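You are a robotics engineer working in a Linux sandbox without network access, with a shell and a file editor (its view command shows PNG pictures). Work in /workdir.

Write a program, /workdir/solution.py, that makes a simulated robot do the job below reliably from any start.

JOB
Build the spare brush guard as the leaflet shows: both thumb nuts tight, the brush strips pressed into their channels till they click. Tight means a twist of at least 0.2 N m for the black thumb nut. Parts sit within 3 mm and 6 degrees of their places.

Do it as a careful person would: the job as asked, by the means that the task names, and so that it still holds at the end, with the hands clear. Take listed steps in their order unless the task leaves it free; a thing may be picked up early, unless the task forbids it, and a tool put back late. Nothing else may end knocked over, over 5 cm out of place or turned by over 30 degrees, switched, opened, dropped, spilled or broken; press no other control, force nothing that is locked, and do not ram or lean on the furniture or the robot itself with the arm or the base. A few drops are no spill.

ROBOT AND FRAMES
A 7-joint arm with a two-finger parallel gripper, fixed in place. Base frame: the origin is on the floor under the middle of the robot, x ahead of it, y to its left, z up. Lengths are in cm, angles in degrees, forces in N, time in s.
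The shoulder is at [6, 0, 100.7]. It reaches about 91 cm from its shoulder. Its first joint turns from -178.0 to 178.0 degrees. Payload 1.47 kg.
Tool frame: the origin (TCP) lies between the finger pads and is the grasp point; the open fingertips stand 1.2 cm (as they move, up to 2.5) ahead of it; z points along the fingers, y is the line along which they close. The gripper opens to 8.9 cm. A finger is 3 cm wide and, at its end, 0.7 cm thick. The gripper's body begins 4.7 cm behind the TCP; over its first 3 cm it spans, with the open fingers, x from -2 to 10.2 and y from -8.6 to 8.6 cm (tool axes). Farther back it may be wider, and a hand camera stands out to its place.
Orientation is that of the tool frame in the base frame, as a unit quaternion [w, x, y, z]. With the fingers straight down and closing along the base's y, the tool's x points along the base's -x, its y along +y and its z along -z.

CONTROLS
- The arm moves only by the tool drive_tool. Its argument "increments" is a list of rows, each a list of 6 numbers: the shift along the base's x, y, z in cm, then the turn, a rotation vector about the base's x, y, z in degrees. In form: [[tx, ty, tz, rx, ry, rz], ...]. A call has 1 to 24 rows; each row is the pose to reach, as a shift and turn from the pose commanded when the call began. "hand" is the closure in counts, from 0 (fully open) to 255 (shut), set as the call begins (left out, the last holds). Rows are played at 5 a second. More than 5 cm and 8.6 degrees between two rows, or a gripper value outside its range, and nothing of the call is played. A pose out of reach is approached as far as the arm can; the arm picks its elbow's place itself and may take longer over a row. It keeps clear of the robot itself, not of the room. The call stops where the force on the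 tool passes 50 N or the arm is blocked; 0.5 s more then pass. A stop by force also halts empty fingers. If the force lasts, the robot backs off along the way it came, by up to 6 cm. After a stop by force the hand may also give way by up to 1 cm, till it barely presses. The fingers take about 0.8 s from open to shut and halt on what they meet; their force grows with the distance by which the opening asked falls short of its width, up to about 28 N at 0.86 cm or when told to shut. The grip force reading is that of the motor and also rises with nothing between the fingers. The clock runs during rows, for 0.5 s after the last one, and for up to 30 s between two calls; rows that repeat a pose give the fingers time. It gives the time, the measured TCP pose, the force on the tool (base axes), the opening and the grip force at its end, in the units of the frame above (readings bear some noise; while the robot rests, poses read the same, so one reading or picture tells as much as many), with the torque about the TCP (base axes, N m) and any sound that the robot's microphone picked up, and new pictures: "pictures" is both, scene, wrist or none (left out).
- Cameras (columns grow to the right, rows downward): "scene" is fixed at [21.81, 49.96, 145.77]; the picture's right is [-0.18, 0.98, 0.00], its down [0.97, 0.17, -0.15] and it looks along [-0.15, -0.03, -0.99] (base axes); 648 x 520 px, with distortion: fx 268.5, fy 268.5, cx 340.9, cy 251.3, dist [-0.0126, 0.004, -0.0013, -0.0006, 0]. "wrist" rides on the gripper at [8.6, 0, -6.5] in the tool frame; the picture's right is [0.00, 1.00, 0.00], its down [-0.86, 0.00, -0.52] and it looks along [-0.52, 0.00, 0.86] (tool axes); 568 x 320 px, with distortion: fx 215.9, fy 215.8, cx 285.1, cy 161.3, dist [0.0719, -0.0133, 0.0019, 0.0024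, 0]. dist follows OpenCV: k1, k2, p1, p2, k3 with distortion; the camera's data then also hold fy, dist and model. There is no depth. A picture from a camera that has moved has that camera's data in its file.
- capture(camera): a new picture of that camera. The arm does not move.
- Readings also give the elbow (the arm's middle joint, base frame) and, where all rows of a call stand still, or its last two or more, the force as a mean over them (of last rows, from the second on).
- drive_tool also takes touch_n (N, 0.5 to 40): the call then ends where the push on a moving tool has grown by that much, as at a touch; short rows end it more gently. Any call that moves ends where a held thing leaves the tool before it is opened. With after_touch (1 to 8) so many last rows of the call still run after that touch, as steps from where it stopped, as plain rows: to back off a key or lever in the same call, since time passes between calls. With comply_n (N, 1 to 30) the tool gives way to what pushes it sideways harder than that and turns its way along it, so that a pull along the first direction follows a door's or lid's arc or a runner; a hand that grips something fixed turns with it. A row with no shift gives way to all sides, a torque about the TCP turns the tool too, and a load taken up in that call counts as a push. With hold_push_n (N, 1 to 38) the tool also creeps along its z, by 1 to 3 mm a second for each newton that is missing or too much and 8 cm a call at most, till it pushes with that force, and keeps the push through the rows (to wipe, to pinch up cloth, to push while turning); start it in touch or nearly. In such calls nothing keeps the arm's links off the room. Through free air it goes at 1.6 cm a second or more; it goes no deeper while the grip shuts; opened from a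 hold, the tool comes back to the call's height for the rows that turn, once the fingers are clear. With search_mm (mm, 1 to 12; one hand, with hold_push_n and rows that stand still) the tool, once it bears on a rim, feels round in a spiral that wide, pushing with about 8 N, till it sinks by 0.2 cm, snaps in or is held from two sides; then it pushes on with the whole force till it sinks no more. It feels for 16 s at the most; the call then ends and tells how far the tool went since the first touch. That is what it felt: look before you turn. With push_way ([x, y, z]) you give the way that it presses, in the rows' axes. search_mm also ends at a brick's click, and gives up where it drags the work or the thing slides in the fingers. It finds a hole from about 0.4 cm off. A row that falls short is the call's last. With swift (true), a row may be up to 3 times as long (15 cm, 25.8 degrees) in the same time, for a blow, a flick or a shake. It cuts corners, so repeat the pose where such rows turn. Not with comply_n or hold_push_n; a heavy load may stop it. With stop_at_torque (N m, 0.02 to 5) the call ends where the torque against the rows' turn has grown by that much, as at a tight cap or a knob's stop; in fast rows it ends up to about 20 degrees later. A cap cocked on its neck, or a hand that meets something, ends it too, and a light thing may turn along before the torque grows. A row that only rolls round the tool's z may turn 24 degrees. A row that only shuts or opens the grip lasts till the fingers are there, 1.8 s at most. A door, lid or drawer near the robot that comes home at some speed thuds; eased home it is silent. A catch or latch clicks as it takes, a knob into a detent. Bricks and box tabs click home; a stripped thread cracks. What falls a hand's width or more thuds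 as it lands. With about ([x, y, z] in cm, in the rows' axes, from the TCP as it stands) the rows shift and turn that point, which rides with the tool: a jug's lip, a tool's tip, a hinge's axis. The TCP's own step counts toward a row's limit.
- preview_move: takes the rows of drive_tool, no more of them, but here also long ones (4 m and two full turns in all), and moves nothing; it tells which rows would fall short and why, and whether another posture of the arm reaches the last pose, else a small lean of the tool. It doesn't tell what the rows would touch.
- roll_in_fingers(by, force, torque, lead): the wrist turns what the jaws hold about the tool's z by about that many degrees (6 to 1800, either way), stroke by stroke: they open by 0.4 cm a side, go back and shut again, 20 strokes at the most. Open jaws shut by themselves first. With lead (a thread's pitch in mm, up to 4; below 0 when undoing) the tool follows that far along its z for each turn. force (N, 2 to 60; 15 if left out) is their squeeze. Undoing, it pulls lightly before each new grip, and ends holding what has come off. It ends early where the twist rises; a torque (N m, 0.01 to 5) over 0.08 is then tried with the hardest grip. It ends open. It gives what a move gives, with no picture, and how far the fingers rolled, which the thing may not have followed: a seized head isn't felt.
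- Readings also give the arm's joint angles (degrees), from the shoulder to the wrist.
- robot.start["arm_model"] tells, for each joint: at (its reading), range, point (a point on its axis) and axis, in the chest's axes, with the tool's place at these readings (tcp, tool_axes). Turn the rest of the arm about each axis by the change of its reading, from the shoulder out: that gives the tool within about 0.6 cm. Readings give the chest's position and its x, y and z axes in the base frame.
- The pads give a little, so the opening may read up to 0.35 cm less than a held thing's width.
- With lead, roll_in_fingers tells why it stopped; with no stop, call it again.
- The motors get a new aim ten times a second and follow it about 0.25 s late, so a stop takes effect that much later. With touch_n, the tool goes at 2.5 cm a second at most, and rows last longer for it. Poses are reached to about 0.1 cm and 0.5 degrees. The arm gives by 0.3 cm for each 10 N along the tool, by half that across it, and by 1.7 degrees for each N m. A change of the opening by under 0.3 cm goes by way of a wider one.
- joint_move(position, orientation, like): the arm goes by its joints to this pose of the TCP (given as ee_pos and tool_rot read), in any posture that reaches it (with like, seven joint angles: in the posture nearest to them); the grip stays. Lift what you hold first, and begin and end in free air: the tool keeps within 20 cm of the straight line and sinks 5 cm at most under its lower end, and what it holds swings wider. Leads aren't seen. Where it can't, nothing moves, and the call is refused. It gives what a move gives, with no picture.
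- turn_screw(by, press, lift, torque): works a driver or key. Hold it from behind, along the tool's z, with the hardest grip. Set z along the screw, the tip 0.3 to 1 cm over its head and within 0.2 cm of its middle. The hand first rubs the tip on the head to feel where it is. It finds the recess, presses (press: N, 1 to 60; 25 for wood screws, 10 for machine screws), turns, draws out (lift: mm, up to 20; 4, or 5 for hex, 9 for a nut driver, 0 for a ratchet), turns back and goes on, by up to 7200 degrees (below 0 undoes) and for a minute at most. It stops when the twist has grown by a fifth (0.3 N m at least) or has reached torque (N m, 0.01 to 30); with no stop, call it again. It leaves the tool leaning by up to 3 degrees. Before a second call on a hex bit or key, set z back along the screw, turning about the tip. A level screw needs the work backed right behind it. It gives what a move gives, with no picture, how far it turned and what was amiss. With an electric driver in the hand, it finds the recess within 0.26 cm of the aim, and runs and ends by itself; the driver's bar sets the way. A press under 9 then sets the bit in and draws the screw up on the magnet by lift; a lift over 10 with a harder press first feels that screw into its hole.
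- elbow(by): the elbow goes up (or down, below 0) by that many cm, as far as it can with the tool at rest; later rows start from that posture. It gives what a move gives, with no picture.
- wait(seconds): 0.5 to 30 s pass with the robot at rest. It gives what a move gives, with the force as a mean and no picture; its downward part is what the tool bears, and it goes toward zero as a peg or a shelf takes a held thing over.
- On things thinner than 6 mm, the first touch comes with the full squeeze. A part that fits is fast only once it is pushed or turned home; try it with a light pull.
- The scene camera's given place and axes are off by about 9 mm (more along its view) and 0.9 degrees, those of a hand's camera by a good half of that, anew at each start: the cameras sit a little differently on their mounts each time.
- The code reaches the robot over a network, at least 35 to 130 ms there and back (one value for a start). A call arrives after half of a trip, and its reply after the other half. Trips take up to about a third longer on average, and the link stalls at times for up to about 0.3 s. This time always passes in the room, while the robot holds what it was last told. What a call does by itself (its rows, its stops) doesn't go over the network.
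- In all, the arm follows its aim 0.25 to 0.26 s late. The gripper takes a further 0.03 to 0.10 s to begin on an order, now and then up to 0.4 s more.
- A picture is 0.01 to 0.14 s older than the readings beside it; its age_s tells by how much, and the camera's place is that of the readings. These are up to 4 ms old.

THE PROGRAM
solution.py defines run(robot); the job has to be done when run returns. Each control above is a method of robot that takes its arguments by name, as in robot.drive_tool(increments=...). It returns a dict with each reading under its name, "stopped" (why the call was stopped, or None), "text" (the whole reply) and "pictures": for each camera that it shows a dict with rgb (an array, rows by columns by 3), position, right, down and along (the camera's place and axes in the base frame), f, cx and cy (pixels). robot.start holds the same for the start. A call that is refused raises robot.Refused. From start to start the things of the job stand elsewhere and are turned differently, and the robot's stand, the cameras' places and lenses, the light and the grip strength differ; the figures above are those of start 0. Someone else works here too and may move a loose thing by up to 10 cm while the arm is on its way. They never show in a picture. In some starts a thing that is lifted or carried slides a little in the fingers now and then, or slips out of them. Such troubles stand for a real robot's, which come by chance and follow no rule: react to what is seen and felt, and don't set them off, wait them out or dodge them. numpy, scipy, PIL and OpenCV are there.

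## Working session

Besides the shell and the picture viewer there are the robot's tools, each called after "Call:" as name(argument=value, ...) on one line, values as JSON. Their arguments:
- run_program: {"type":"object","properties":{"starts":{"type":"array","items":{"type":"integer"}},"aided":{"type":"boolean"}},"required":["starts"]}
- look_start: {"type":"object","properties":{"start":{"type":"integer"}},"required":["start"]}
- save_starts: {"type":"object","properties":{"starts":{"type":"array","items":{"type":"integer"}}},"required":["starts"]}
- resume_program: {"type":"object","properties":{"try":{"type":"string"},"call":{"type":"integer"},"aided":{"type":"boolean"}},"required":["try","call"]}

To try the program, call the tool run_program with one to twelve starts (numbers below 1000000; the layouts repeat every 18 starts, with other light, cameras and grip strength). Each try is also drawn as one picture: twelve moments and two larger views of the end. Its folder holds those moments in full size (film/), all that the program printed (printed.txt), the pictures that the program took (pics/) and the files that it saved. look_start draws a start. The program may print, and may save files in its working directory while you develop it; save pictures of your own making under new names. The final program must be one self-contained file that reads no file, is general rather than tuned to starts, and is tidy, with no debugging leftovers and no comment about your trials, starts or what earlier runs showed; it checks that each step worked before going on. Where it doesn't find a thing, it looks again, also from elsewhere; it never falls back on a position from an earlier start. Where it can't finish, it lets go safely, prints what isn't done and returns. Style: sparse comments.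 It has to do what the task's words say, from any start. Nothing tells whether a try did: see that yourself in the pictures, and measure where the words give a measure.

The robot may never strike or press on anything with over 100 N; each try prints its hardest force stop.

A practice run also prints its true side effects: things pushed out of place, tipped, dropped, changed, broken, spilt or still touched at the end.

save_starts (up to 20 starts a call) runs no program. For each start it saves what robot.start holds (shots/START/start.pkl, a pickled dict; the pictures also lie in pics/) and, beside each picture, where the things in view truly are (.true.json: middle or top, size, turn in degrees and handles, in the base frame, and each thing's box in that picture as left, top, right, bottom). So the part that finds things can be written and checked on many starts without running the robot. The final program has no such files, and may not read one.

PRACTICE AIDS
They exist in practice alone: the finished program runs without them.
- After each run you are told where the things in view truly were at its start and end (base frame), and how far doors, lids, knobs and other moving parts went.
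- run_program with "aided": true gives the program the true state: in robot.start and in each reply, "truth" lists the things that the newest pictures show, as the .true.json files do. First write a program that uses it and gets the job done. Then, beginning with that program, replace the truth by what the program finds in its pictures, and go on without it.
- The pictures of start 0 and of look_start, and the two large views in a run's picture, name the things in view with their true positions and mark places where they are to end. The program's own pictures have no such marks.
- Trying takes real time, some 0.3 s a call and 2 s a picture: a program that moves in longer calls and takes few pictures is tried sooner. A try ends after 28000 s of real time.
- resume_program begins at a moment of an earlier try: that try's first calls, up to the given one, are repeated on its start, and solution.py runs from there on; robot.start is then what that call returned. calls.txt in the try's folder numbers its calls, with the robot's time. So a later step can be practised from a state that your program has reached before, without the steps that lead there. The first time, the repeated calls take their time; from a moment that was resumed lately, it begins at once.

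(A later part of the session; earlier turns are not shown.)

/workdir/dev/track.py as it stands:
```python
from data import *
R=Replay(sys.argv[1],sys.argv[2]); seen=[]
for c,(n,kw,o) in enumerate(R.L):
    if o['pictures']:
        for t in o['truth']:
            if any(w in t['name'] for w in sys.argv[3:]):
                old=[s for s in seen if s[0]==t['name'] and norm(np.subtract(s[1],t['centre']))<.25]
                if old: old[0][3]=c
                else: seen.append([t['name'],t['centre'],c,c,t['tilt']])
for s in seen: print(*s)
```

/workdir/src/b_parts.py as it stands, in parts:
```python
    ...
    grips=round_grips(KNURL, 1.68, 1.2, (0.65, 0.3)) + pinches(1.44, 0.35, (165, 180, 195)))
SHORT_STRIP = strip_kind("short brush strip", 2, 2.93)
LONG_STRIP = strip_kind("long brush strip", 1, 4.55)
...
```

```bash
cd /workdir/dev && grep -v " there [^l]\|fill" ../runs/040_start96/notes.txt | sed 's/brush strip//; s/array//g; s/  */ /g'| cut -c1-170 | head -50; python track.py 40 96 long; cat t8.py; OMP_NUM_THREADS=1 timeout 560 python t8.py | tail -30
```

```text
12 t370 found long 0.64 [49.35 21.78 78.47] [-0. -0. -1.]
12 t370 plan long 43.56 [ 47.84 22.68 81.51 -23.06 -38.64 -30.82] stop (([10.71, 53.01, 78.55]), ([ 0.79, -0.62, 0. ]))
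14 t379 there long False [0. 0.] 0.62 24
21 t390 there long False [0. 0.] 0.56 158
21 t390 TROUBLE the long is not where it was
55 t468 found long 0.70 [49.42 21.76 78.47] [ 0. 0. -1.]
55 t468 plan long 43.55 [ 47.9 22.65 81.51 -22.83 -38.78 -30.48] stop (([10.71, 53.01, 78.55]), ([ 0.79, -0.62, 0. ]))
57 t478 there long False [0. 0.] 0.83 24
64 t488 there long False [0. 0.] 0.55 159
64 t488 TROUBLE the long is not where it was
98 t568 found long 0.59 [49.41 21.75 78.38] [-0.01 -0.01 -1. ]
98 t568 plan long 43.62 [ 47.93 22.67 81.43 -23.14 -38.12 -30.14] stop (([10.71, 53.01, 78.55]), ([ 0.79, -0.62, 0. ]))
100 t578 there long False [0. 0.] 0.71 24
107 t588 there long False [0. 0.] 0.61 124
107 t588 TROUBLE the long is not where it was
141 t668 found long 0.65 [49.44 21.79 78.18] [-0.03 -0.02 -1. ]
141 t668 plan long 43.73 [ 48.01 22.74 81.23 -23.68 -37.45 -29.78] stop (([10.71, 53.01, 78.55]), ([ 0.79, -0.62, 0. ]))
143 t678 there long False [0. 0.] 0.21 24
150 t689 there long False [0. 0.] 0.46 125
150 t689 TROUBLE the long is not where it was
184 t769 found long 0.71 [49.43 21.75 78.32] [-0.02 -0.01 -1. ]
184 t769 plan long 43.66 [ 47.97 22.68 81.36 -23.37 -37.8 -30.05] stop (([10.71, 53.01, 78.55]), ([ 0.79, -0.62, 0. ]))
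186 t778 there long False [0. 0.] 0.33 24
193 t789 there long False [0. 0.] 0.51 126
193 t789 TROUBLE the long is not where it was
227 t868 found long 0.68 [49.43 21.78 78.37] [-0.01 0. -1. ]
227 t868 plan long 43.55 [ 47.94 22.67 81.42 -22.68 -38.34 -30.43] stop (([10.71, 53.01, 78.55]), ([ 0.79, -0.62, 0. ]))
229 t878 there long False [0. 0.] 0.62 24
236 t888 there long False [0. 0.] 0.55 126
236 t888 TROUBLE the long is not where it was
270 t966 found long 0.70 [49.51 21.8 78.21] [-0.02 -0.01 -1. ]
270 t966 plan long 43.62 [ 48.05 22.71 81.26 -23.05 -37.78 -30.18] stop (([10.71, 53.01, 78.55]), ([ 0.79, -0.62, 0. ]))
272 t976 there long False [0. 0.] 0.08 24
279 t986 there long False [0. 0.] 0.40 124
279 t986 TROUBLE the long is not where it was
313 t1063 found long 0.68 [49.46 21.78 78.31] [-0.02 -0. -1. ]
313 t1063 plan long 43.60 [ 48. 22.68 81.36 -22.96 -37.99 -30.17] stop (([10.71, 53.01, 78.55]), ([ 0.79, -0.62, 0. ]))
315 t1072 there long False [0. 0.] 0.33 24
322 t1082 there long False [0. 0.] 0.49 125
322 t1082 TROUBLE the long is not where it was
356 t1158 found long 0.70 [49.47 21.78 78.16] [-0.03 -0.02 -1. ]
356 t1158 plan long 43.73 [ 48.03 22.73 81.22 -23.69 -37.4 -29.78] stop (([10.71, 53.01, 78.55]), ([ 0.79, -0.62, 0. ]))
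358 t1167 there long False [0. 0.] 0.12 24
365 t1178 there long False [0. 0.] 0.43 125
365 t1178 TROUBLE the long is not where it was
399 t1253 found long 0.70 [49.4 21.77 78.47] [ 0. 0. -1.]
399 t1253 plan long 43.56 [ 47.88 22.66 81.51 -22.79 -38.8 -30.42] stop (([10.71, 53.01, 78.55]), ([ 0.79, -0.62, 0. ]))
401 t1262 there long False [0. 0.] 0.71 24
408 t1273 there long False [0. 0.] 0.55 158
408 t1273 TROUBLE the long is not where it was
long brush strip [49.3, 21.8, 78.5] 0 536 180
from data import *
import time
class R: pass
def hook(b,T):
    orig=b.add; b.notes=[]
    def add(t,q):
        e=min([norm(t.middle[:2]-o.true['centre'][:2]) for o in T if o.kind is t.kind],default=99); n=len(b.things); orig(t,q); took=len(b.things)>n
        nm=t.kind.name.split()[-1][:3]
        if e<1.5: b.notes.append(f"{nm}{q*100:.0f}"+('' if took else '-')+(f'(e{e:.1f})' if e>.25 and t.kind not in(LEAFLET,PLATE) else ''))
        elif q>.45: b.notes.append(f"[{'TOOK' if took else ''}{nm}{q*100:.0f}]")
    b.add=add
if __name__=='__main__':
  for i in sorted(SETS):
    V,T=load(i); r=R(); r.start=V[0].o; b=Scout(r); b.mount=V[0].mount; it=iter(V[1:])
    if i not in (1,7,8,9,10,14,16): it=iter(V[1:8]+V[10:13])
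    if i==9: it=iter(V[1:4]+[v for k,v in enumerate(load('/workdir/runs/013_start9/log.pkl',b.mount)[0]) if k in(4,5,6,7,10,11,12)])
    b.travel=b.look=lambda *a,**k: next(it); hook(b,T); t0=time.time()
    try: b.survey()
    except (Trouble,StopIteration) as e: print('FAIL',repr(e))
    print(i,' '.join(b.notes),'missing',[k.name for k in KINDS if b.missing(k)],round(time.time()-t0))
0 lea89 pla90 boa93 car90 pan84 str84 str88 str80 nut86 sle91 nut96 sle95 sle91 sle57 missing [] 12
1 lea91 pla92 boa89 car88 pan86 str90 str86 str89 nut92 nut93 sle92 sle93 sle91 sle91 missing [] 14
2 lea85 pla94 boa75 car80 pan69 str60 str74 str61 nut88 nut84 sle89 sle95 sle89- sle89 sle83 missing [] 13
3 lea78 pla93 boa82 car91 pan82 str89 str91 str82 nut92 sle92 sle96 nut91 sle90 sle48- missing ['spacer sleeve'] 13
4 lea92 pla96 boa84 car89 pan69 str86 str82 str83 nut95 sle96 nut96 sle92 sle89 sle68 missing [] 13
5 lea80 pla93 boa87 car92 pan91 str84 str94 str78 nut91 sle98 sle94 sle92 sle96 nut95 missing [] 11
6 lea72 pla89 boa94 car82 pan65 str80 str77 str68 sle95 sle93 nut94 sle87 sle87- sle92 nut79 missing [] 12
7 lea89 pla94 boa97 car88 pan80 str90 str76 str71 nut98 nut90 sle93 sle94 sle93 sle88 missing [] 13
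8 lea86 pla90 boa89 car91 pan85 str94 str87 str90 nut93 nut94 sle92 sle92 sle92- sle88 sle89 missing [] 13
9 lea92 pla95 boa88 car85 pan84 str82 str84 str76 sle89 sle95 nut96 sle88 nut93 sle89 missing [] 17
10 lea85 pla77 boa85 car91 pan79 str90 str92 str82 sle95 sle93 nut93 sle87 nut91 sle96 missing [] 16
11 [TOOKlea79] pla88 boa82 car88 pan71 str75 str68 str73 nut94 sle95 sle93 nut85 sle89 sle85 missing [] 13
12 lea73 pla53 boa75 car85 pan76 str62 str75 str67 nut86 sle87 sle92 sle89 nut92 sle89 missing [] 13
13 lea92 pla92 boa82 car87 pan63 str71 str75 str70 nut94 nut93 sle95 sle93 sle90 sle91 missing [] 13
14 lea93 pla95 boa97 car91 pan84 str95 str93 str86 nut91 sle97 sle93 nut87 sle89 sle92 missing [] 16
15 lea88 pla91 boa81 car86 pan88 str87 str83 str80 nut97 sle94 sle95 sle94 nut94 sle67 missing [] 13
16 lea94 pla91 boa88 car88 pan81 str77 str84 str66 sle93 nut92 nut95 sle91 sle89 sle88 missing [] 13
17 lea85 pla70 boa79 car84 pan65 str65 str75 str68 sle86 nut91 sle89 sle89 nut87 sle85 missing [] 15
```

```bash
cd /workdir && tar czf bak/src_2230.tgz src dev/*.py && cat build.sh && wc -l src/*.py && awk 'length>124' src/*.py && cat src/a_geometry.py src/b_parts.py src/c_hand.py
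```

```text
#!/bin/bash
cd /workdir; for f in src/[a-z]_*.py "$@"; do cat $f; printf '\n\n'; done | head -n -2 > solution.py; python -m py_compile solution.py
  141 src/a_geometry.py
  223 src/b_parts.py
  104 src/c_hand.py
  204 src/d_vision.py
  121 src/e_finding.py
  108 src/f_arm.py
  195 src/g_bench.py
  136 src/h_scout.py
  250 src/i_builder.py
  120 src/j_job.py
 1602 total
"""Builds the spare brush guard. Lengths are in cm, angles in degrees, poses are 4x4 matrices."""
import collections
import itertools

import cv2
import numpy as np
from numpy.linalg import inv, norm
from scipy.spatial.transform import Rotation

UP = np.array([0.0, 0.0, 1.0])
SHOULDER = np.array([6.0, 0.0, 100.7])
TABLE = 74.0
TIGHT = 0.2  # N m
THREAD = 2200  # how far a thumb nut turns from where it takes the thread till it is tight
PATIENCE = 12  # setbacks allowed for each part


class Trouble(Exception):
    """A step did not work out; it may be tried again."""


# ---------------------------------------------------------------- geometry

def pose(shift=(0, 0, 0), turn=(0, 0, 0)):
    shift, turn = np.broadcast_arrays(np.asarray(shift, float), np.asarray(turn, float))
    T = np.zeros(shift.shape[:-1] + (4, 4))
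    R = Rotation.from_rotvec(np.radians(turn.reshape(-1, 3))).as_matrix()
    T[..., :3, :3] = R.reshape(shift.shape + (3,))
    T[..., :3, 3] = shift
    T[..., 3, 3] = 1
    return T


def spin(angle):
    return pose(turn=np.multiply.outer(angle, UP))


def raised(T, height):
    return pose(np.multiply.outer(height, UP)) @ T


def at(T):
    return T[..., :3, 3]


def upright(T):
    return abs(T[2, 2]) > 0.9


def turn_of(T):
    return Rotation.from_matrix(T[..., :3, :3]).as_rotvec(degrees=True)


def nudged(T, shift=(0, 0, 0), turn=(0, 0, 0)):
    """T shifted, and turned about its own origin, along the base's axes."""
    return pose(at(T) + shift, turn) @ pose(-at(T)) @ T


def rotate(T, vectors):
    return vectors @ np.swapaxes(T[..., :3, :3], -1, -2)


def apply(T, points):
    return rotate(T, np.atleast_2d(points)) + at(T)[..., None, :]


def unit(v):
    return v / (norm(v, axis=-1, keepdims=True) + 1e-12)


def dot(a, b):
    return (a * b).sum(-1)


def wrap(angle):
    return (angle + 180) % 360 - 180


def heading(v):
    return np.degrees(np.arctan2(v[..., 1], v[..., 0]))


def grid(*axes):
    return np.stack(np.meshgrid(*axes, indexing="ij"), -1).reshape(-1, len(axes)).astype(float)


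def span(half, step):
    n = int(round(half / step))
    return np.arange(-n, n + 1) * step


def box(x0, x1, y0, y1, z0, z1):
    """A solid: its middle, its half sizes and whether it is round."""
    return [(x0 + x1) / 2, (y0 + y1) / 2, (z0 + z1) / 2, abs(x1 - x0) / 2, abs(y1 - y0) / 2, (z1 - z0) / 2, 0]


def rod(radius, z0, z1, x=0.0, y=0.0):
    return [x, y, (z0 + z1) / 2, radius, radius, (z1 - z0) / 2, 1]


def oblong(half_x, half_y, x=0.0, y=0.0):
    return np.array([(-1, -1), (1, -1), (1, 1), (-1, 1)]) * [half_x, half_y] + [x, y]


def circle(radius, x=0.0, y=0.0, sides=24):
    a = np.arange(sides) * 2 * np.pi / sides
    return radius * np.c_[np.cos(a), np.sin(a)] + [x, y]


def corners(solid):
    outline = circle(solid[3], sides=16) if solid[6] else oblong(*solid[3:5])
    return np.vstack([np.c_[outline, np.full(len(outline), z)] for z in (-solid[5], solid[5])]) + solid[:3]


def skin(solid, step):
    half = np.array(solid[3:6])
    points = grid(*(np.linspace(-h, h, int(np.ceil(2 * h / step)) + 1) for h in half))
    return points[(abs(points) > half - 1e-6).any(1)] + solid[:3]


def hidden(points, eye, solids, grow=0.0):
    """Which points the solids hide from the eye."""
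    ray = (eye - points)[:, None] + 1e-9
    start = points[:, None] - solids[:, :3]
    half = solids[:, 3:6] + grow
    a, b = (-half - start) / ray, (half - start) / ray
    enter, leave = np.minimum(a, b).max(-1), np.maximum(a, b).min(-1)
    enter, leave = np.maximum(enter, 0), np.minimum(leave, 1)
    nearest = np.clip(-dot(start[..., :2], ray[..., :2]) / dot(ray[..., :2], ray[..., :2]), enter, leave)
    within = norm(start[..., :2] + nearest[..., None] * ray[..., :2], axis=-1) < half[:, 0]
    return ((enter < leave) & (within | (solids[:, 6] == 0))).any(1)


def hull_of(points):
    return cv2.convexHull(np.float32(points)[:, :2].copy())[:, 0].astype(float)


def beyond(outline, points):
    """How far the points lie outside a convex outline; below 0 inside it."""
    normals = unit((np.roll(outline, -1, 0) - outline)[:, ::-1] * [1, -1])
    return (points[..., :2] @ normals.T - dot(outline, normals)).max(-1)
# ---------------------------------------------------------------- the things

def edge(a, b, face, other, step=0.5):
    """Rows of: point, direction, and the normals of both faces, each as long as its face is wide."""
    a, b = np.array(a, float), np.array(b, float)
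    n = max(1, round(norm(b - a) / step))
    return [[*a + (b - a) * (i + 0.5) / n, *unit(b - a), *face, *other] for i in range(n)]


def marking(outline, z, step=0.5):
    return [row for a, b in zip(outline, np.roll(outline, -1, 0))
            for row in edge((*a, z), (*b, z), 9 * UP, 9 * UP, step)]


def prism(outline, z0, z1, step=0.5, top=2.0, foot=True):
    rows = []
    sides = np.cross(np.c_[np.roll(outline, -1, 0) - outline, np.zeros(len(outline))], UP)
    for a, b, side, before in zip(outline, np.roll(outline, -1, 0), sides, np.roll(sides, 1, 0)):
        wall = unit(side) * (z1 - z0)
        rows += edge((*a, z1), (*b, z1), top * UP, wall, step)
        if foot:
            rows += edge((*a, z0), (*b, z0), -top * UP, wall, step)
            rows += edge((*a, z0), (*a, z1), 1e-3 * side, 1e-3 * before, step)
    return rows


def bore(radius, z0, z1, x=0.0, y=0.0):
    rim = circle(radius, x, y, 12)
    return marking(rim, z1) + [row[:6] + [0, 0, -9] * 2 for row in marking(rim, z0)]


def fingertip(gap):
    """How far the fingertips stand ahead of the TCP."""
    return np.sqrt(5.5 ** 2 - (gap / 2 - 0.9) ** 2) - 3.0


def grip(cost, width, point, depth, pitch=0.0, aside=0.0, turn=(0, 0, 0)):
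    """A way to hold a part: the point lies depth behind the fingertips and aside of their middle."""
    return cost, width, pose(point, turn) @ pose(turn=(0, 180 + pitch, 0)) @ pose((-aside, 0, depth - fingertip(width)))


class Kind:
    """One sort of thing. Its frame has the origin under its middle and z up, as it is built in.

    It is sought by its mark (colour, middle, area) and told by its edges and its swatch (colour, points).
    alike are the turns about z that change nothing, tumbles the other ways in which it may lie."""

    def __init__(self, name, solids, edges, number=1, mark=None, swatch=None, alike=(0,), tumbles=(), grips=()):
        self.name, self.number, self.swatch, self.loose = name, number, swatch, bool(grips)
        self.solids, self.edges = np.array(solids, float), np.array(edges, float)
        self.hull = np.vstack([corners(s) for s in self.solids])
        self.middle = (self.hull.min(0) + self.hull.max(0)) / 2
        self.radius = norm(self.hull - self.middle, axis=1).max()
        self.colour, self.mark, self.mark_area = mark or (None, self.middle, 0)
        self.alike = spin(np.array(alike, float))
        self.round = len(alike) > 4
        self.rests = [np.eye(4)]
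        for turn in tumbles:
            T = pose(turn=turn) @ pose(-self.middle)
            self.rests.append(raised(T, -apply(T, self.hull)[:, 2].min()))
        if grips:
            self.skin = np.vstack([corners(s) if s[6] else skin(s, 1.0) for s in self.solids])
            self.grip_costs, self.widths, self.grips = map(np.array, zip(*grips))


class Thing:
    def __init__(self, kind, T):
        self.kind, self.pose = kind, T
        self.seat, self.turned = None, 0.0

    @property
    def middle(self):
        return apply(self.pose, self.kind.middle)[0]

    @property
    def heights(self):
        z = apply(self.pose, self.kind.hull)[:, 2]
        return z.min(), z.max()

    def clashes(self, other):
        points = apply(inv(other.pose) @ self.pose, (self.kind.skin + self.kind.middle) / 2)[:, None]
        return (abs(points - other.kind.solids[:, :3]) < other.kind.solids[:, 3:6] - 0.15).all(-1).any()


STUDS = [(-6.8, 4.0), (6.8, 4.0)]
PINS = [(-6.8, -4.0), (6.8, -4.0)]
CHANNELS = [(3.35, 0.84, 0.0, 4.09), (3.35, 0.84, 0.0, -4.09), (0.84, 4.93, -3.89, 0.0)]
POCKETS = [(3.5, 0.97, -5.5, 2.5), (3.5, 0.97, 5.5, 2.5), (5.1, 0.97, -4.0, 7.8)]
KNURL = 2.47
NOOK = 40  # grips that cost this much are a last resort
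ALL_ROUND = range(0, 360, 15)


def fence(sx, sy):
    outline = np.array([(1.62, 4.56), (2.96, 4.56), (2.96, 1.62), (3.14, 1.62), (3.14, 4.74), (1.62, 4.74)])
    return prism((outline * [sx, sy])[::int(sx * sy)], 1.2, 1.64, 0.9, 1e-3)


def bevelled(half_x, half_y, bevel):
    ends = np.stack([oblong(half_x, half_y - bevel), oblong(half_x - bevel, half_y)], 1)
    return np.vstack([pair[::(-1) ** i] for i, pair in enumerate(ends)])


def round_grips(width, length, height, depths):
    steep = [grip(abs(pitch) / 8 + 8 * (depths[0] - depth) ** 2 + 5 * abs(aside),
                  width, (0, 0, height), depth - abs(pitch) / 60, pitch, aside)
             for pitch, depth, aside in grid((0, -10, 10, -20, 20), depths, (0, -0.9, 0.9))]
    slanted = [grip(8 - 8 * depth + 2 * abs(aside), width, (0, 0, height), depth, side * pitch, aside)
               for pitch, side, aside, depth in grid(range(30, 151, 15), (-1, 1), (-0.8, 0, 0.8), (0, 0.2, 0.45))]
    by_ends = [grip(12 - 8 * depth + 2 * abs(aside), length, (0, 0, length / 2), depth, 0, aside, (90, 0, 0))
               for aside, depth in grid((-1.1, 0, 1.1), (-0.1, 0.5))]
    return steep + slanted + by_ends + pinches(width, height, range(0, 360, 15))


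def pinches(width, height, pitches):
    """Grips with the very tips or corners of the fingers, for a round part in a nook."""
    return [grip(NOOK + 4 * abs(aside) - 20 * depth, width, (0, 0, height), depth, pitch, aside)
            for pitch, aside, depth in grid(pitches, span(1.35, 0.45), (-0.12, 0.12))]


def wall_grips(width, point, depth, yaws, cost=0.0):
    return [grip(cost + abs(pitch) / 3, width, point, depth - abs(pitch) / 40, pitch, turn=yaw * UP)
            for yaw in yaws for pitch in (0, -12, 12)]


def strip_grips(half):
    """By the sides; and, to move or raise a fallen strip, from foot to tips or by the ends."""
    grips = wall_grips(1.0, (0, 0, 2), 0.9, [0]) + wall_grips(1.0, (0, 0, 3.5), 0.9, [0], 6)
    for side, pitch in grid((-1, 1), (30, 45, 60)):
        grips += [grip(12, 1.0, (0, 0, 2.5), 0, side * pitch), grip(14, 1.0, (0, 0, 2.0), 0, side * (90 + pitch))]
        grips += [grip(12, 6.55, (0, 0, 3.28), 0.22, side * pitch, -1.25 * side, (way, 0, 0)) for way in (-90, 90)]
        if half < 3.5:
            grips.append(grip(12, 2 * half, (0, 0, 2.5), 0.22, side * pitch, 1.25 * side, (0, 0, 90)))
    for way, x, pitch, depth in grid((-90, 90), span(0.9, 0.45), span(40, 20), (0.25, -0.15)):
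        cost, aside = 12 + 8 * abs(x) + abs(pitch) / 10 - 10 * depth, -1.25 * np.sign(pitch)
        grips.append(grip(cost, 6.55, (x * half, 0, 3.28), depth, pitch, aside, (way, 0, 0)))
        if half < 3.5:
            grips.append(grip(cost, 2 * half, (0, 0, 2.8 + 2.5 * x), depth, way + pitch, aside, (0, 0, 90)))
    return grips


def strip_kind(name, number, half):
    bristles = np.array(prism(oblong(half - 0.08, 0.42), 2.0, 6.5, 0.5, 1e-3))
    bristles[:, :2] *= 1 + np.outer(bristles[:, 2] - 2, (0.022 / half, 0.073))
    spine = np.array(prism(oblong(half, 0.5), 0, 2, 0.8, 1e-3))
    return Kind(
        name, [box(-half, half, -0.5, 0.5, 0, 2), box(0.06 - half, half - 0.06, -0.44, 0.44, 2, 6.55)],
        np.vstack([bristles, spine[spine[:, 2] < 1.9]]), number, mark=("bristle", (0, 0, 4.3), 7 * half),
        swatch=("bristle", grid(span(half - 0.6, 0.4), [0], (2.8, 3.8, 4.8, 5.8))),
        alike=(0, 180), tumbles=[(90, 0, 0), (0, 90, 0), (180, 0, 0)], grips=strip_grips(half))


def leaflet_edges():
    face = pose(turn=(75, 0, 0))
    lines = [((-21, 0.5), (21, 0.5)), ((-21, 0.5), (-21, 22)), ((21, 0.5), (21, 22))]
    drawing = oblong(5.1, 3.3, 13.5, 5.0)
    lines += zip(drawing, np.roll(drawing, -1, 0))
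    return [row for a, b in lines
            for row in edge(*apply(face, [(*a, 0), (*b, 0)]), 9 * face[:3, 2], 9 * face[:3, 2], 1.0)]


LEAFLET = Kind(
    "leaflet", [box(-21, 21, 0.268 * z, 12, z, z + 1) for z in range(30)], leaflet_edges(),
    mark=("red", (13.5, 1.27, 4.73), 14), swatch=("blue", grid((9.2, 9.7, 16.3, 17, 17.7), [0.9], (3, 3.5, 4, 4.5))))
WALL = Kind("wall behind the leaflet", [box(-90, 90, 12, 60, 0, 90)], [])
BOARD = Kind(
    "board", [box(-11, 11, -10.5, 10.5, 0, 0.55)] + [box(x - a, x + a, y - b, y + b, 0.6, 1.2) for a, b, x, y in POCKETS],
    prism(oblong(11.03, 10.53), 0.15, 0.51, 0.8, 1e-3), mark=("wood", (0, -1, 0.6), 380))
PLATE = Kind(
    "foot plate", [box(-9, 9, -6, 6, 0.29, 1.16)] + [rod(0.3, 1.2, 5.2, *p) for p in STUDS]
    + [rod(0.3, 1.2, 2.6, *p) for p in PINS]
    + [box(sx * x, sx * 3.14, sy * y, sy * 4.74, 1.2, 1.64)
       for sx, sy in oblong(1, 1) for x, y in ((1.62, 4.56), (2.96, 1.62))],
    prism(oblong(9, 6), 0.29, 1.14, 0.6, 1e-3) + marking(oblong(3, 0.3, 0, -5.5), 1.22)
    + [row for sx, sy in oblong(1, 1) for row in fence(sx, sy)],
    mark=("yellow", (0, -5.5, 1.2), 4.5))
PAN = Kind(
    "catch pan", [box(-2.7, 2.7, -4.3, 4.3, 0.1, 0.2)]
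    + [box(-2.55, 2.55, s * 4.1, s * 4.39, 0.15, 1.56) for s in (-1, 1)]
    + [box(s * 2.5, s * 2.8, -4.15, 4.15, 0.15, 1.56) for s in (-1, 1)],
    prism(bevelled(2.78, 4.37, 0.27), 0.17, 1.57, 0.5, 1e-3) + marking(oblong(2.44, 4.03), 0.27, 0.8)
    + marking(oblong(2.55, 4.14), 1.55),
    mark=("red", (0, 0, 0.8), 52), alike=(0, 180), grips=wall_grips(5.6, (0, 0, 1.6), 0.92, [90]))
CARRIER = Kind(
    "brush carrier", [box(s * 3.01, s * 8.19, -5.4, 5.4, 0, 0.6) for s in (-1, 1)]
    + [box(-3.05, 3.05, s * 3.25, s * 5.4, 0, 0.6) for s in (-1, 1)]
    + [box(x - a, x + a, y - b, y + b, 0.6, 1.4) for a, b, x, y in CHANNELS],
    prism(oblong(8.19, 5.4), 0, 0.6, 0.6) + [row for p in STUDS for row in bore(0.356, 0, 0.6, *p)]
    + [row for z, face in ((0, -UP), (0.6, UP)) for row in edge((3.01, -3, z), (3.01, 3, z), face, (-0.6, 0, 0))]
    + [row for channel in CHANNELS for row in prism(oblong(*channel), 0.6, 1.4, 0.8, 0.3, False)],
    mark=("blue", (0, 0, 0.4), 150),
    grips=wall_grips(1.7, (0, 4.09, 1.4), 0.62, [0, 180]) + wall_grips(1.7, (0, -4.09, 1.4), 0.62, [0, 180], 3)
    + wall_grips(1.7, (-3.89, 0, 1.4), 0.62, [-90, 90], 2))
SLEEVE = Kind(
    "spacer sleeve", [rod(0.9, 0, 2)], prism(circle(0.885), 0.02, 1.98, 0.3) + bore(0.345, 0.03, 1.97), 4,
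    alike=ALL_ROUND, tumbles=[(90, 0, 0)], grips=round_grips(1.8, 2.0, 1.0, (0.6, 0.25, -0.3)))
NUT = Kind(
    "thumb nut", [rod(1.25, 0.7, 1.66), rod(0.72, 0, 0.7)],
    prism(circle(1.255, sides=32), 0.71, 1.61, 0.3) + prism(circle(0.74, sides=16), 0, 0.7, 0.3) + bore(0.31, 0, 1.7), 2,
    swatch=("black", grid((-0.5, 0.5), (-0.5, 0.5), (0.9, 1.2, 1.5))),
    alike=ALL_ROUND, tumbles=[(180, 0, 0), (90, 0, 0), (52, 0, 0)],
    grips=round_grips(KNURL, 1.68, 1.2, (0.65, 0.3)) + pinches(1.44, 0.35, (165, 180, 195)))
SHORT_STRIP = strip_kind("short brush strip", 2, 2.93)
LONG_STRIP = strip_kind("long brush strip", 1, 4.55)
STRIPS = (SHORT_STRIP, SHORT_STRIP, LONG_STRIP)
KINDS = (LEAFLET, PLATE, BOARD, CARRIER, PAN, LONG_STRIP, SHORT_STRIP, SLEEVE, NUT)


class Seat:
    """A part's place on the foot plate. It meets its guides entry above it, and is let go at most loose above it."""

    def __init__(self, kind, place, entry, loose=0.0, yaw=0.0):
        self.kind, self.pose, self.entry, self.loose = kind, pose(place, yaw * UP), entry, loose


SEATS = [
    Seat(PAN, (0, 0, 1.2), 0.5),
    *(Seat(SLEEVE, (*p, 1.2), 4.0) for p in STUDS),
    *(Seat(SLEEVE, (*p, 1.2), 1.4) for p in PINS),
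    Seat(CARRIER, (0, 0, 3.2), 2.0),
    *(Seat(NUT, (*p, 3.8), 1.4, loose=0.55) for p in STUDS),
    Seat(LONG_STRIP, (*CHANNELS[2][2:], 3.8), 0.8, yaw=90),
    *(Seat(SHORT_STRIP, (*channel[2:], 3.8), 0.8) for channel in CHANNELS[:2])]
# ---------------------------------------------------------------- the arm's shape and reach

DOWN = pose(turn=(180, 0, 0))
CAMERA = np.array([[0, -0.8563, -0.5165, 8.6], [1, 0, 0, 0], [0, -0.5165, 0.8563, -6.5], [0, 0, 0, 1]])


def finger_solids(gap, shut=None):
    """Both fingers with their knuckles, swept from the opening gap to the opening shut."""
    shut = gap if shut is None else shut
    tip, inner, outer = fingertip(shut), shut / 2, gap / 2
    widths = [outer + w for w in (0.75, 1.25, 1.8, 2.5, 3.2)] + [6.2 + 0.27 * gap]
    levels = [tip - d for d in (0, 1.7, 4.0, 4.6, 5.3, 5.85)] + [-9]
    return [box(-1.5, 1.5, side * inner, side * y, z0, z1)
            for y, z1, z0 in zip(widths, levels, levels[1:]) for side in (-1, 1)]


BODY = np.vstack([skin(s, 1.4) for s in (
    box(-2.2, 2.2, -4.7, 4.7, -7.7, -4.5), box(-4.3, 4.3, -5.5, 5.5, -14, -7.4), box(-6, -4, -2, 2, -13.5, -9.2),
    box(7, 10.8, -2.5, 2.5, -10, -4.9), box(4, 9, -2, 2, -14, -9), box(-5, 5, -7, 7, -17, -14))])


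def hand_points(gap, shut=None):
    return np.vstack([skin(s, 0.75 if i < 4 else 1.1) for i, s in enumerate(finger_solids(gap, shut))] + [BODY])


def to_coords(T):
    """Place, lean (a level rotation vector) and yaw, the yaw counted on from the arm's heading."""
    z = T[..., :3, 2]
    lean = unit(np.cross(z, UP)) * np.degrees(np.arccos(np.clip(-z[..., 2:], -1, 1)))
    out = heading(at(T) - SHOULDER)
    yaw = out + wrap(heading((pose(turn=-lean) @ T)[..., :3, 0]) - out)
    return np.concatenate([at(T), lean[..., :2], yaw[..., None]], -1)


def from_coords(q):
    return pose(q[..., :3], q[..., 3:] * [1, 1, 0]) @ spin(q[..., 5]) @ DOWN


def posture(tools):
    """How awkward each pose is with the elbow up (inf: out of reach), and points under the wrist and forearm."""
    x, z = tools[:, :3, 0], tools[:, :3, 2]
    flange = at(tools) - 24.7 * z - SHOULDER
    side = np.zeros_like(z)
    for _ in range(5):
        wrist = flange - 7.6 * side
        far, out = norm(wrist, axis=1), unit(wrist * [1, 1, 0])
        slope = np.arcsin(wrist[:, 2] / far) - np.arccos(np.clip((far ** 2 + 346) / (70.2 * far), -1, 1)) - 0.2225
        forearm = out * np.cos(slope)[:, None] + UP * np.sin(slope)[:, None]
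        usual = unit(np.cross(z, np.cross(UP, out)))
        across = forearm - dot(forearm, z)[:, None] * z
        bend = dot(across, usual)
        side = unit(across + np.maximum(0.25 - bend, 0)[:, None] * usual)
    twist = np.maximum(np.degrees(np.arccos(np.clip(dot(side, x), -1, 1))),
                       abs(to_coords(tools)[:, 5] - heading(at(tools) - SHOULDER)))
    strain = (twist / 120) ** 4 + np.maximum(far - 61.5, 0) ** 2 / 4 + 6 * np.maximum(0.25 - bend, 0)
    fine = (far < 64.4) & (far > 20) & (norm(wrist[:, :2], axis=1) > 14) & (twist < 166)
    axis = np.stack([flange + 5 * z, flange - 4 * z] + [wrist - k * forearm for k in (0, 7, 14)], 1) + SHOULDER
    under = 6.5 * unit(grid((-1, 0, 1), (-1, 0, 1), (-1, -0.01)))
    return np.where(fine, strain, np.inf), (axis[:, :, None] + under).reshape(len(tools), -1, 3)


class Relief:
    """The height of whatever stands on the table, every outline widened by a margin."""
    ORIGIN, SCALE, CELLS = np.array([-30.0, -30.0]), 8, 1100

    def __init__(self, things, margin):
        self.map = np.full((self.CELLS, self.CELLS), TABLE, np.float32)
        solids = [apply(t.pose, corners(s)) for t in things for s in t.kind.solids]
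        for points in sorted(solids, key=lambda p: p[:, 2].max()):
            outline = cv2.convexHull(np.int32(np.round((points[:, :2] - self.ORIGIN) * self.SCALE * 16)))
            top = float(points[:, 2].max())
            cv2.fillConvexPoly(self.map, outline, top, shift=4)
            cv2.polylines(self.map, [outline], True, top, max(1, round(2 * margin * self.SCALE)), shift=4)

    def ground(self):
        """Leaves only what is broad enough to lie on."""
        self.map = cv2.morphologyEx(self.map, cv2.MORPH_OPEN, np.ones((9, 9)))
        return self

    def height(self, points):
        cell = ((points[..., :2] - self.ORIGIN) * self.SCALE + 0.5).astype(np.int32).clip(0, self.CELLS - 1)
        return self.map[cell[..., 1], cell[..., 0]]

    def overlap(self, points):
        """By how much each set of points must rise to be clear."""
        return (self.height(points) - points[..., 2]).max(-1)


def holds(kind, T, reliefs, grips, widths, play=1.0):
    """For each way round and each grip on a part at T: the cost, the tool's pose, the lift that the fingers need."""
    variants = kind.alike
    if kind is SLEEVE:
        variants = np.vstack([variants, variants @ pose((0, 0, 2), (180, 0, 0))])
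    tools = (T @ variants[:, None] @ grips).reshape(-1, 4, 4)
    cost, limbs = posture(tools)
    cost += 10 * abs(tools[:, 2, 1])
    cost[(tools[:, 2, 2] > -0.42) | (abs(tools[:, 2, 1]) > 0.35)] = np.inf
    lift = np.zeros(len(tools))
    points = {width: hand_points(width + play, width) for width in set(widths)}
    for i in np.flatnonzero(np.isfinite(cost)):
        hand = np.vstack([apply(tools[i], points[widths[i % len(widths)]]), limbs[i]])
        lift[i] = max(0.0, reliefs[0].overlap(hand) + 0.15)
        cost[i] += sum(weight * (relief.overlap(hand) > lift[i]) for relief, weight in zip(reliefs[1:], (6, 2, 0.7)))
    return [a.reshape(len(variants), -1, *a.shape[1:]) for a in (cost, tools, lift)]
```

```bash
cd /workdir && cat src/d_vision.py src/e_finding.py
```

```text
# ---------------------------------------------------------------- seeing

# hue and its tolerance, range of saturation, range of brightness relative to the picture
COLOURS = {"red": (3, 13, 0.33, 1, 0.2, 9), "blue": (220, 14, 0.33, 1, 0.25, 9), "yellow": (50, 10, 0.33, 1, 0.65, 9),
           "wood": (33, 8, 0.27, 1, 0.55, 9), "bristle": (45, 8, 0.33, 1, 0.07, 9), "black": (0, 181, 0, 0.42, 0, 0.8)}


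def sample(image, pixels, how=cv2.INTER_LINEAR):
    n = pixels.size // 2
    maps = np.zeros((n // 128 + 1, 128, 2), np.float32)
    maps.reshape(-1, 2)[:n] = pixels.reshape(-1, 2)
    values = cv2.remap(image, maps, None, how).reshape(-1, *image.shape[2:])
    return values[:n].reshape(pixels.shape[:-1] + image.shape[2:])


def doubled(ways):
    """Directions with their angle doubled, so that opposite ones are the same."""
    return np.c_[ways[:, 0] ** 2 - ways[:, 1] ** 2, 2 * ways.prod(1)]


def blur(image, sigma):
    return cv2.GaussianBlur(image, (0, 0), sigma)


def gradient_products(image):
    dx, dy = (cv2.Sobel(image, cv2.CV_32F, *order, scale=1 / 8) for order in ((1, 0), (0, 1)))
    return (dx * dx).mean(2), (dy * dy).mean(2), (dx * dy).mean(2)


def colour_cast(image):
    pixels = image[::4, ::4].reshape(-1, 3) + 1
    greys = pixels[np.argsort(-pixels.min(1))[:len(pixels) // 4]]
    return np.median(greys / greys.mean(1, keepdims=True), 0)


class View:
    """A picture of the wrist camera. All views share mount, which corrects its given place, and casts."""

    def __init__(self, picture, gap, mount, casts):
        self.rgb = np.float32(picture["rgb"])
        self.focal = np.array([picture["f"], picture.get("fy", picture["f"])])
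        self.centre = np.array([picture["cx"], picture["cy"]])
        self.distortion = picture.get("dist", np.zeros(5))
        u, _, v = np.linalg.svd(np.c_[picture["right"], picture["down"], picture["along"]])
        self.given = pose(picture["position"])
        self.given[:3, :3] = u @ v
        self.tool = self.given @ inv(CAMERA)
        self.mount, self.gap = mount, gap
        xx, yy, xy = gradient_products(blur(self.rgb, 0.7))
        self.grain = float(np.sqrt(np.median(xx + yy)))
        self.ridges = np.dstack([xx - yy, 2 * xy]) / (xx + yy + 3 + 4 * self.grain ** 2)[..., None]
        casts.append(colour_cast(self.rgb))
        white = np.median(casts, 0) * np.percentile(self.rgb.max(2), 85)
        self.hsv = cv2.split(cv2.cvtColor(blur(self.rgb, 1.0) / np.float32(white), cv2.COLOR_RGB2HSV))
        self.mask_hand(0.7 if np.allclose(mount, np.eye(4)) else 0.1)

    def mask_hand(self, margin):
        self.clear = np.zeros(self.rgb.shape[:2], np.uint8)
        self.clear[5:-5, 5:-5] = 1
        self.blot(self.clear, self.tool, finger_solids(self.gap)[:-2], margin)

    def blot(self, mask, T, solids, margin):
        for solid in np.add(solids, [0, 0, 0, margin, margin, margin, 0]):
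            cv2.fillConvexPoly(mask, cv2.convexHull(np.int32(self.project(apply(T, corners(solid))))), 0)

    @property
    def camera(self):
        return self.given @ self.mount

    def project(self, points):
        camera = self.camera
        local = (points - at(camera)) @ camera[:3, :3]
        flat = local[..., :2] / np.maximum(local[..., 2:], 0.4 * norm(local[..., :2], axis=-1, keepdims=True))
        x, y = flat[..., 0], flat[..., 1]
        k1, k2, p1, p2, k3 = self.distortion
        r = x * x + y * y
        gain = 1 + r * (k1 + r * (k2 + r * k3))
        return self.centre + self.focal * np.stack(
            [x * gain + 2 * p1 * x * y + p2 * (r + 2 * x * x), y * gain + p1 * (r + 2 * y * y) + 2 * p2 * x * y], -1)

    def shows(self, points, blockers=()):
        eye = at(self.camera)
        seen = sample(self.clear, self.project(points), cv2.INTER_NEAREST) > 0
        for thing in blockers:
            back = inv(thing.pose)
            seen &= ~hidden(apply(back, points), apply(back, eye)[0], thing.kind.solids, -0.03)
        return seen

    def in_line(self, point, radius, things):
        """The things that might hide something near the point."""
        ray = at(self.camera) - point
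        return [t for t in things if t.kind not in (LEAFLET, WALL) and norm(
            t.middle - point - ray * np.clip((t.middle - point) @ ray / (ray @ ray), 0, 1)) < radius + t.kind.radius]

    def edges(self, kind, T, blockers=()):
        """The visible edge points of a thing at T, their pixels, normals there, and pixels per shift."""
        eye = apply(inv(T), at(self.camera))[0]
        rays = eye - kind.edges[:, :3]
        one, other = (self.focal[0] * dot(rays, kind.edges[:, i:i + 3]) / dot(rays, rays) for i in (6, 9))
        rows = kind.edges[(one * other < 0) | (np.minimum(one, other) > 3)]
        rows = rows[~hidden(rows[:, :3], eye, kind.solids, -0.06)]
        if len(rows):
            rows = rows[self.shows(apply(T, rows[:, :3]), blockers)]
        points = apply(T, rows[:, :3])
        pixels = self.project(points[:, None] + 0.01 * np.eye(4, 3, -1))
        slopes = (pixels[:, 1:] - pixels[:, :1]) / 0.01
        along = unit(np.einsum("ni,nij->nj", rotate(T, rows[:, 3:6]), slopes))
        return points, pixels[:, 0], along[:, ::-1] * [-1, 1], slopes

    def evidence(self, kind, T, shifts, blockers=()):
        """For each shift of a thing at T, how much the picture's edges speak for it."""
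        points, pixels, normals, slopes = self.edges(kind, T, blockers)
        if not len(points):
            return np.zeros(len(shifts))
        ridges = sample(self.ridges, pixels[:, None] + shifts @ slopes)
        return np.einsum("nsj,nj->s", ridges, doubled(normals)) - 0.3 * len(points)

    def nearest_edges(self, pixels, normals, reach):
        """How far along its normal each pixel is from an edge that runs the same way; nan if there is none."""
        steps = span(reach + 1.5, 0.5)
        line = pixels[:, None] + normals[:, None] * steps[:, None]
        along = 0.9 * (normals[:, ::-1] * [-1, 1])[:, None]
        left, right = (sample(self.rgb, line + side * along, cv2.INTER_CUBIC) for side in (-1, 1))
        profile = (left + right) / 2
        across = norm(profile[:, 3:] - profile[:, :-3], axis=2) / 2.6
        skew = norm((left - right)[:, 2:-3] + (left - right)[:, 3:-2], axis=2) / 6.2
        before, peak, after = across[:, :-2], across[:, 1:-1], across[:, 2:]
        places = steps[2:-3] + 0.25 + 0.25 * (before - after) / np.minimum(before - 2 * peak + after, -1e-6)
        valid = (peak >= before) & (peak > after) & (peak > 1.2 + 2 * self.grain) & (peak > 1.5 * skew)
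        best = (valid * np.sqrt(peak) / (1 + (places / reach) ** 2)).argmax(1)[:, None]
        return np.take_along_axis(np.where(valid, places, np.nan), best, 1)[:, 0]

    def gleam(self, poses):
        """For each pose of a lying sleeve, how well the picture shows the bright streak along it."""
        eyes = apply(inv(poses), at(self.camera))[:, 0]
        streaks = heading(unit(eyes[:, :2]) + unit(poses[:, 2, :2]))
        angle, along = grid((-50, -30, -12, 0, 12, 30, 50), (-1.15, -0.85, -0.5, 0, 0.5, 0.85, 1.15)).T
        pattern = np.exp(-abs(angle) / 35) * (abs(along) < 1)
        points = apply(poses @ spin(streaks), np.c_[0.9 * spin(angle)[:, :2, 0], 1 + along])
        seen = sample(self.rgb, self.project(points)).min(-1)
        return seen @ (pattern - pattern.mean()) / (len(pattern) * pattern.std() * (seen.std(1) + 1))

    def colour(self, name):
        hue, saturation, value = self.hsv
        middle, width, palest, fullest, darkest, brightest = COLOURS[name]
        hue = hue + 5 * (1 - value)  # what lies in shade looks redder
        return np.float32((abs(wrap(hue - middle)) < width) & (palest <= saturation) & (saturation <= fullest)
                          & (darkest <= value) & (value <= brightest))

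    def roundness(self, points):
        """How much the picture looks like the outline of a small lump round each point."""
        rays = unit(points - at(self.camera))
        across = unit(np.cross(rays, self.camera[:3, 1]))
        centres = self.project(points)
        axes = np.stack([self.project(points + a) - centres for a in (across, np.cross(rays, across))], 1)
        ridges, total = blur(self.ridges, 1.0), 0
        for way in circle(1, sides=12):
            arms = way @ axes
            total += np.max([dot(sample(ridges, centres + r * arms), doubled(unit(arms))) for r in (0.9, 1.1, 1.3)], 0)
        return total / 12


def freedom(level=0.0, height=0.0, tilt=0.0, yaw=0.0):
    """How far a thing may be from its estimate: columns of shifts and turns along the base's axes."""
    return np.diag([level, level, height, tilt, tilt, yaw]).astype(float)


def fit(things, views, freedoms, others=(), reaches=(3, 2, 1.5, 1.5), calibrate=False):
    """Moves the things, and perhaps the camera's mount, till their edges match the pictures.

    Gives for each thing the share of its visible edge points that match, and their number."""
    n = 6 * len(things)
    moved = np.zeros(n + 6)
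    blockers = [[v.in_line(t.middle, t.kind.radius, [o for o in others if o is not t]) for v in views] for t in things]
    for reach in reaches:
        rows, misses, owners, counts = [np.zeros((0, n + 6))], [[]], [[]], np.zeros(len(things))
        for (i, thing), (k, view) in itertools.product(enumerate(things), enumerate(views)):
            points, pixels, normals, slopes = view.edges(thing.kind, thing.pose, blockers[i][k])
            if not len(points):
                continue
            miss = view.nearest_edges(pixels, normals, reach)
            pull = np.einsum("nij,nj->ni", slopes, normals)
            row = np.zeros((len(points), n + 6))
            row[:, 6 * i:6 * i + 6] = np.c_[pull, np.radians(np.cross(points - at(thing.pose), pull))] @ freedoms[i]
            if calibrate:
                axes = view.camera[:3, :3]
                row[:, n:] = -np.c_[pull @ axes, np.radians(np.cross(points - at(view.camera), pull)) @ axes]
            found = np.isfinite(miss)
            rows.append(row[found])
            misses.append(miss[found])
            owners.append(np.full(found.sum(), i))
            counts[i] += len(points)
        rows, misses, owners = np.vstack(rows), np.concatenate(misses), np.concatenate(owners)
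        step = np.zeros(n + 6)
        for scale in (1, 0.5, 0.3, 0.3):
            weighted = rows.T / (1 + ((misses - rows @ step) / (scale * reach)) ** 2)
            step = np.linalg.solve(weighted @ rows + np.eye(n + 6), weighted @ misses - moved)
        moved += step
        for i, thing in enumerate(things):
            thing.pose = nudged(thing.pose, *np.split(freedoms[i] @ step[6 * i:6 * i + 6], 2))
        if calibrate:
            views[0].mount[:] = views[0].mount @ pose(*np.split(step[n:], 2))
    hits = np.bincount(owners[abs(misses - rows @ step) < 0.9].astype(int), minlength=len(things))
    return hits / np.maximum(counts, 1), counts
# ---------------------------------------------------------------- finding things

NARROW, WIDE = (3, 2, 1.5, 1.5), (8, 6, 4, 3, 2, 1.5)


def patches(kind, views, things=()):
    """Places where the pictures show the kind's colour, those of the right size first."""
    axis = np.arange(-25, 100, 0.3)
    found = []
    for view, rest in itertools.product(views, kind.rests):
        points = grid(axis, axis, [TABLE + apply(rest, kind.mark)[0, 2]]).reshape(len(axis), -1, 3)
        mask = view.colour(kind.colour) * view.clear
        for strip in [t for t in things if t.kind in STRIPS]:
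            view.blot(mask, strip.pose, strip.kind.solids, 0.3)
        _, _, stats, centres = cv2.connectedComponentsWithStats(np.uint8(sample(mask, view.project(points)) > 0.5))
        found += zip(abs(np.log(0.09 * stats[1:, 4] / kind.mark_area)), axis[0] + 0.3 * centres[1:, ::-1])
    return thinned([place for misfit, place in sorted(found, key=lambda f: f[0]) if misfit < 1.3], 0.8 + kind.radius / 8)


def lumps(views, things, area):
    """Places where something small and roundish may lie, the likeliest first."""
    low, high = area.min(0), area.max(0)
    points = grid(np.arange(low[0], high[0], 0.3), np.arange(low[1], high[1], 0.3), [0])
    points[:, 2] = Relief(things, 0).ground().height(points) + 1
    points = points[(points[:, 2] < TABLE + 5.8) & (beyond(area, points) < 0)]
    total, weight = np.zeros((2, len(points)))
    for view in views:
        seen = view.shows(points, [t for t in things if t.kind in STRIPS])
        total[seen] += view.roundness(points[seen])
        weight += seen
    return thinned(points[np.argsort(-total / (weight + 0.7))[:1500], :2], 1.4)


def thinned(places, apart):
    kept = []
    for place in places:
        if not kept or norm(kept - place, axis=1).min() > apart:
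            kept.append(place)
    return kept


def best_views(views, point, things, number):
    useful = [v for v in views if v.shows(point + grid((-0.7, 0.7), (-0.7, 0.7), [0.5]), v.in_line(point, 1, things)).any()]
    return sorted(useful, key=lambda v: norm(at(v.camera) - point))[:number]


def colour_share(thing, views, things):
    colour, points = thing.kind.swatch
    points, others = apply(thing.pose, points), [t for t in things if t is not thing]
    seen = [v.project(points[v.shows(points, v.in_line(points.mean(0), 5, others))]) for v in views]
    return sum(sample(v.colour(colour), pixels).sum() for v, pixels in zip(views, seen)) / (sum(map(len, seen)) + 2)


def match_gleam(sleeve, views, things):
    """A lying sleeve has a faint outline, so it is fitted by the streak of light on it."""
    others = [t for t in things if t is not sleeve]
    ends = apply(sleeve.pose, [(0, 0, 0.2), (0, 0, 1.8)]) + 0.8 * UP
    views = [v for v in views if v.shows(ends, v.in_line(sleeve.middle, 1.5, others)).all()]
    if not views:
        return 0.0
    for shifts, turns in ((span(0.8, 0.2), span(90, 15)), (span(0.2, 0.05), span(9, 3))):
        moves = grid(shifts, shifts, turns)
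        poses = pose(sleeve.middle + moves * (1 - UP), moves * UP) @ pose(-sleeve.middle) @ sleeve.pose
        scores = np.sort([view.gleam(poses) for view in views], 0)[len(views) // 4:].mean(0)
        sleeve.pose = poses[scores.argmax()]
    return scores.max() ** 3


def likeness(thing, views, things, leeway, reaches=NARROW):
    """Fits the thing to the pictures and tells how well they show it, from 0 to 1."""
    if thing.kind is SLEEVE and not upright(thing.pose):
        return match_gleam(thing, views, things)
    (share,), (count,) = fit([thing], views, [leeway], things, reaches)
    if thing.kind.swatch:
        share *= min(1, colour_share(thing, views, things) / 0.85)
    return share * count / (count + 3)


def perched(thing, views, things):
    """The best fit of a thing that may rest tilted on others, and its likeness less a doubt."""
    reaches = NARROW * 2 if thing.kind.round else (14, 11) + WIDE + NARROW
    guesses = [Thing(thing.kind, raised(thing.pose, lift)) for lift in np.arange(0.3, 1 + thing.kind.radius / 5, 0.8)]
    scores = [likeness(guess, views, things, freedom(0.5, 0.5, 10, 8), reaches) for guess in guesses]
    return guesses[np.argmax(scores)], max(scores) - 0.08


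def recognise(kinds, place, ground, views, things):
    """The thing that best explains what the pictures show at a place, its likeness and the weight of evidence."""
    views = best_views(views, np.r_[place, ground + kinds[0].mark[2]], things, 4)
    found = []
    for kind in kinds:
        reach = span(min(0.6 + kind.radius / 5, 3.5), 0.15 if kind.round else 0.25)
        shifts = grid(reach, reach, [0])
        blockers = [v.in_line(np.r_[place, ground + 1], kind.radius, things) for v in views]
        for rest in kind.rests:
            guesses = []
            for yaw in np.arange(0, 360, 360 if kind.round and upright(rest) else np.clip(40 / kind.radius, 3, 22.5)):
                T = spin(yaw) @ rest
                T = pose(np.r_[place - apply(T, kind.mark)[0, :2], ground]) @ T
                score = sum((v.evidence(kind, T, shifts, b) for v, b in zip(views, blockers)), np.zeros(len(shifts)))
                guesses.append((score.max(), Thing(kind, pose(shifts[score.argmax()]) @ T)))
            for weight, thing in sorted(guesses, key=lambda guess: -guess[0])[:2 if kind.round else 4]:
                score = likeness(thing, views, things, freedom(0.5, yaw=8), NARROW if kind.round else WIDE)
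                found.append((thing, score, weight))
    found.sort(key=lambda f: -f[1])
    if kinds[0].loose and len(views) > 1 and 0.25 < found[0][1] < 0.85:
        found += [(*perched(thing, views, things), weight) for thing, _, weight in found[:3]]
    thing, score, weight = max(found, key=lambda f: f[1])
    return thing, score - 0.1 * (thing.kind.loose and len(views) < 2), weight


def in_pockets(board):
    return [Thing(kind, board.pose @ pose((*pocket[2:], 0.6))) for kind, pocket in zip(STRIPS, POCKETS)]


def turned_right(board, views, things):
    """The board is nearly square; the strips in its pockets tell which way round it lies."""
    def merit(guess):
        outline = likeness(guess, views, things, freedom(0.5, yaw=2), WIDE)
        return outline + sum(colour_share(strip, views, things) for strip in in_pockets(guess))
    return max((Thing(BOARD, board.pose @ spin(angle)) for angle in (0, 90, 180, 270)), key=merit)
```

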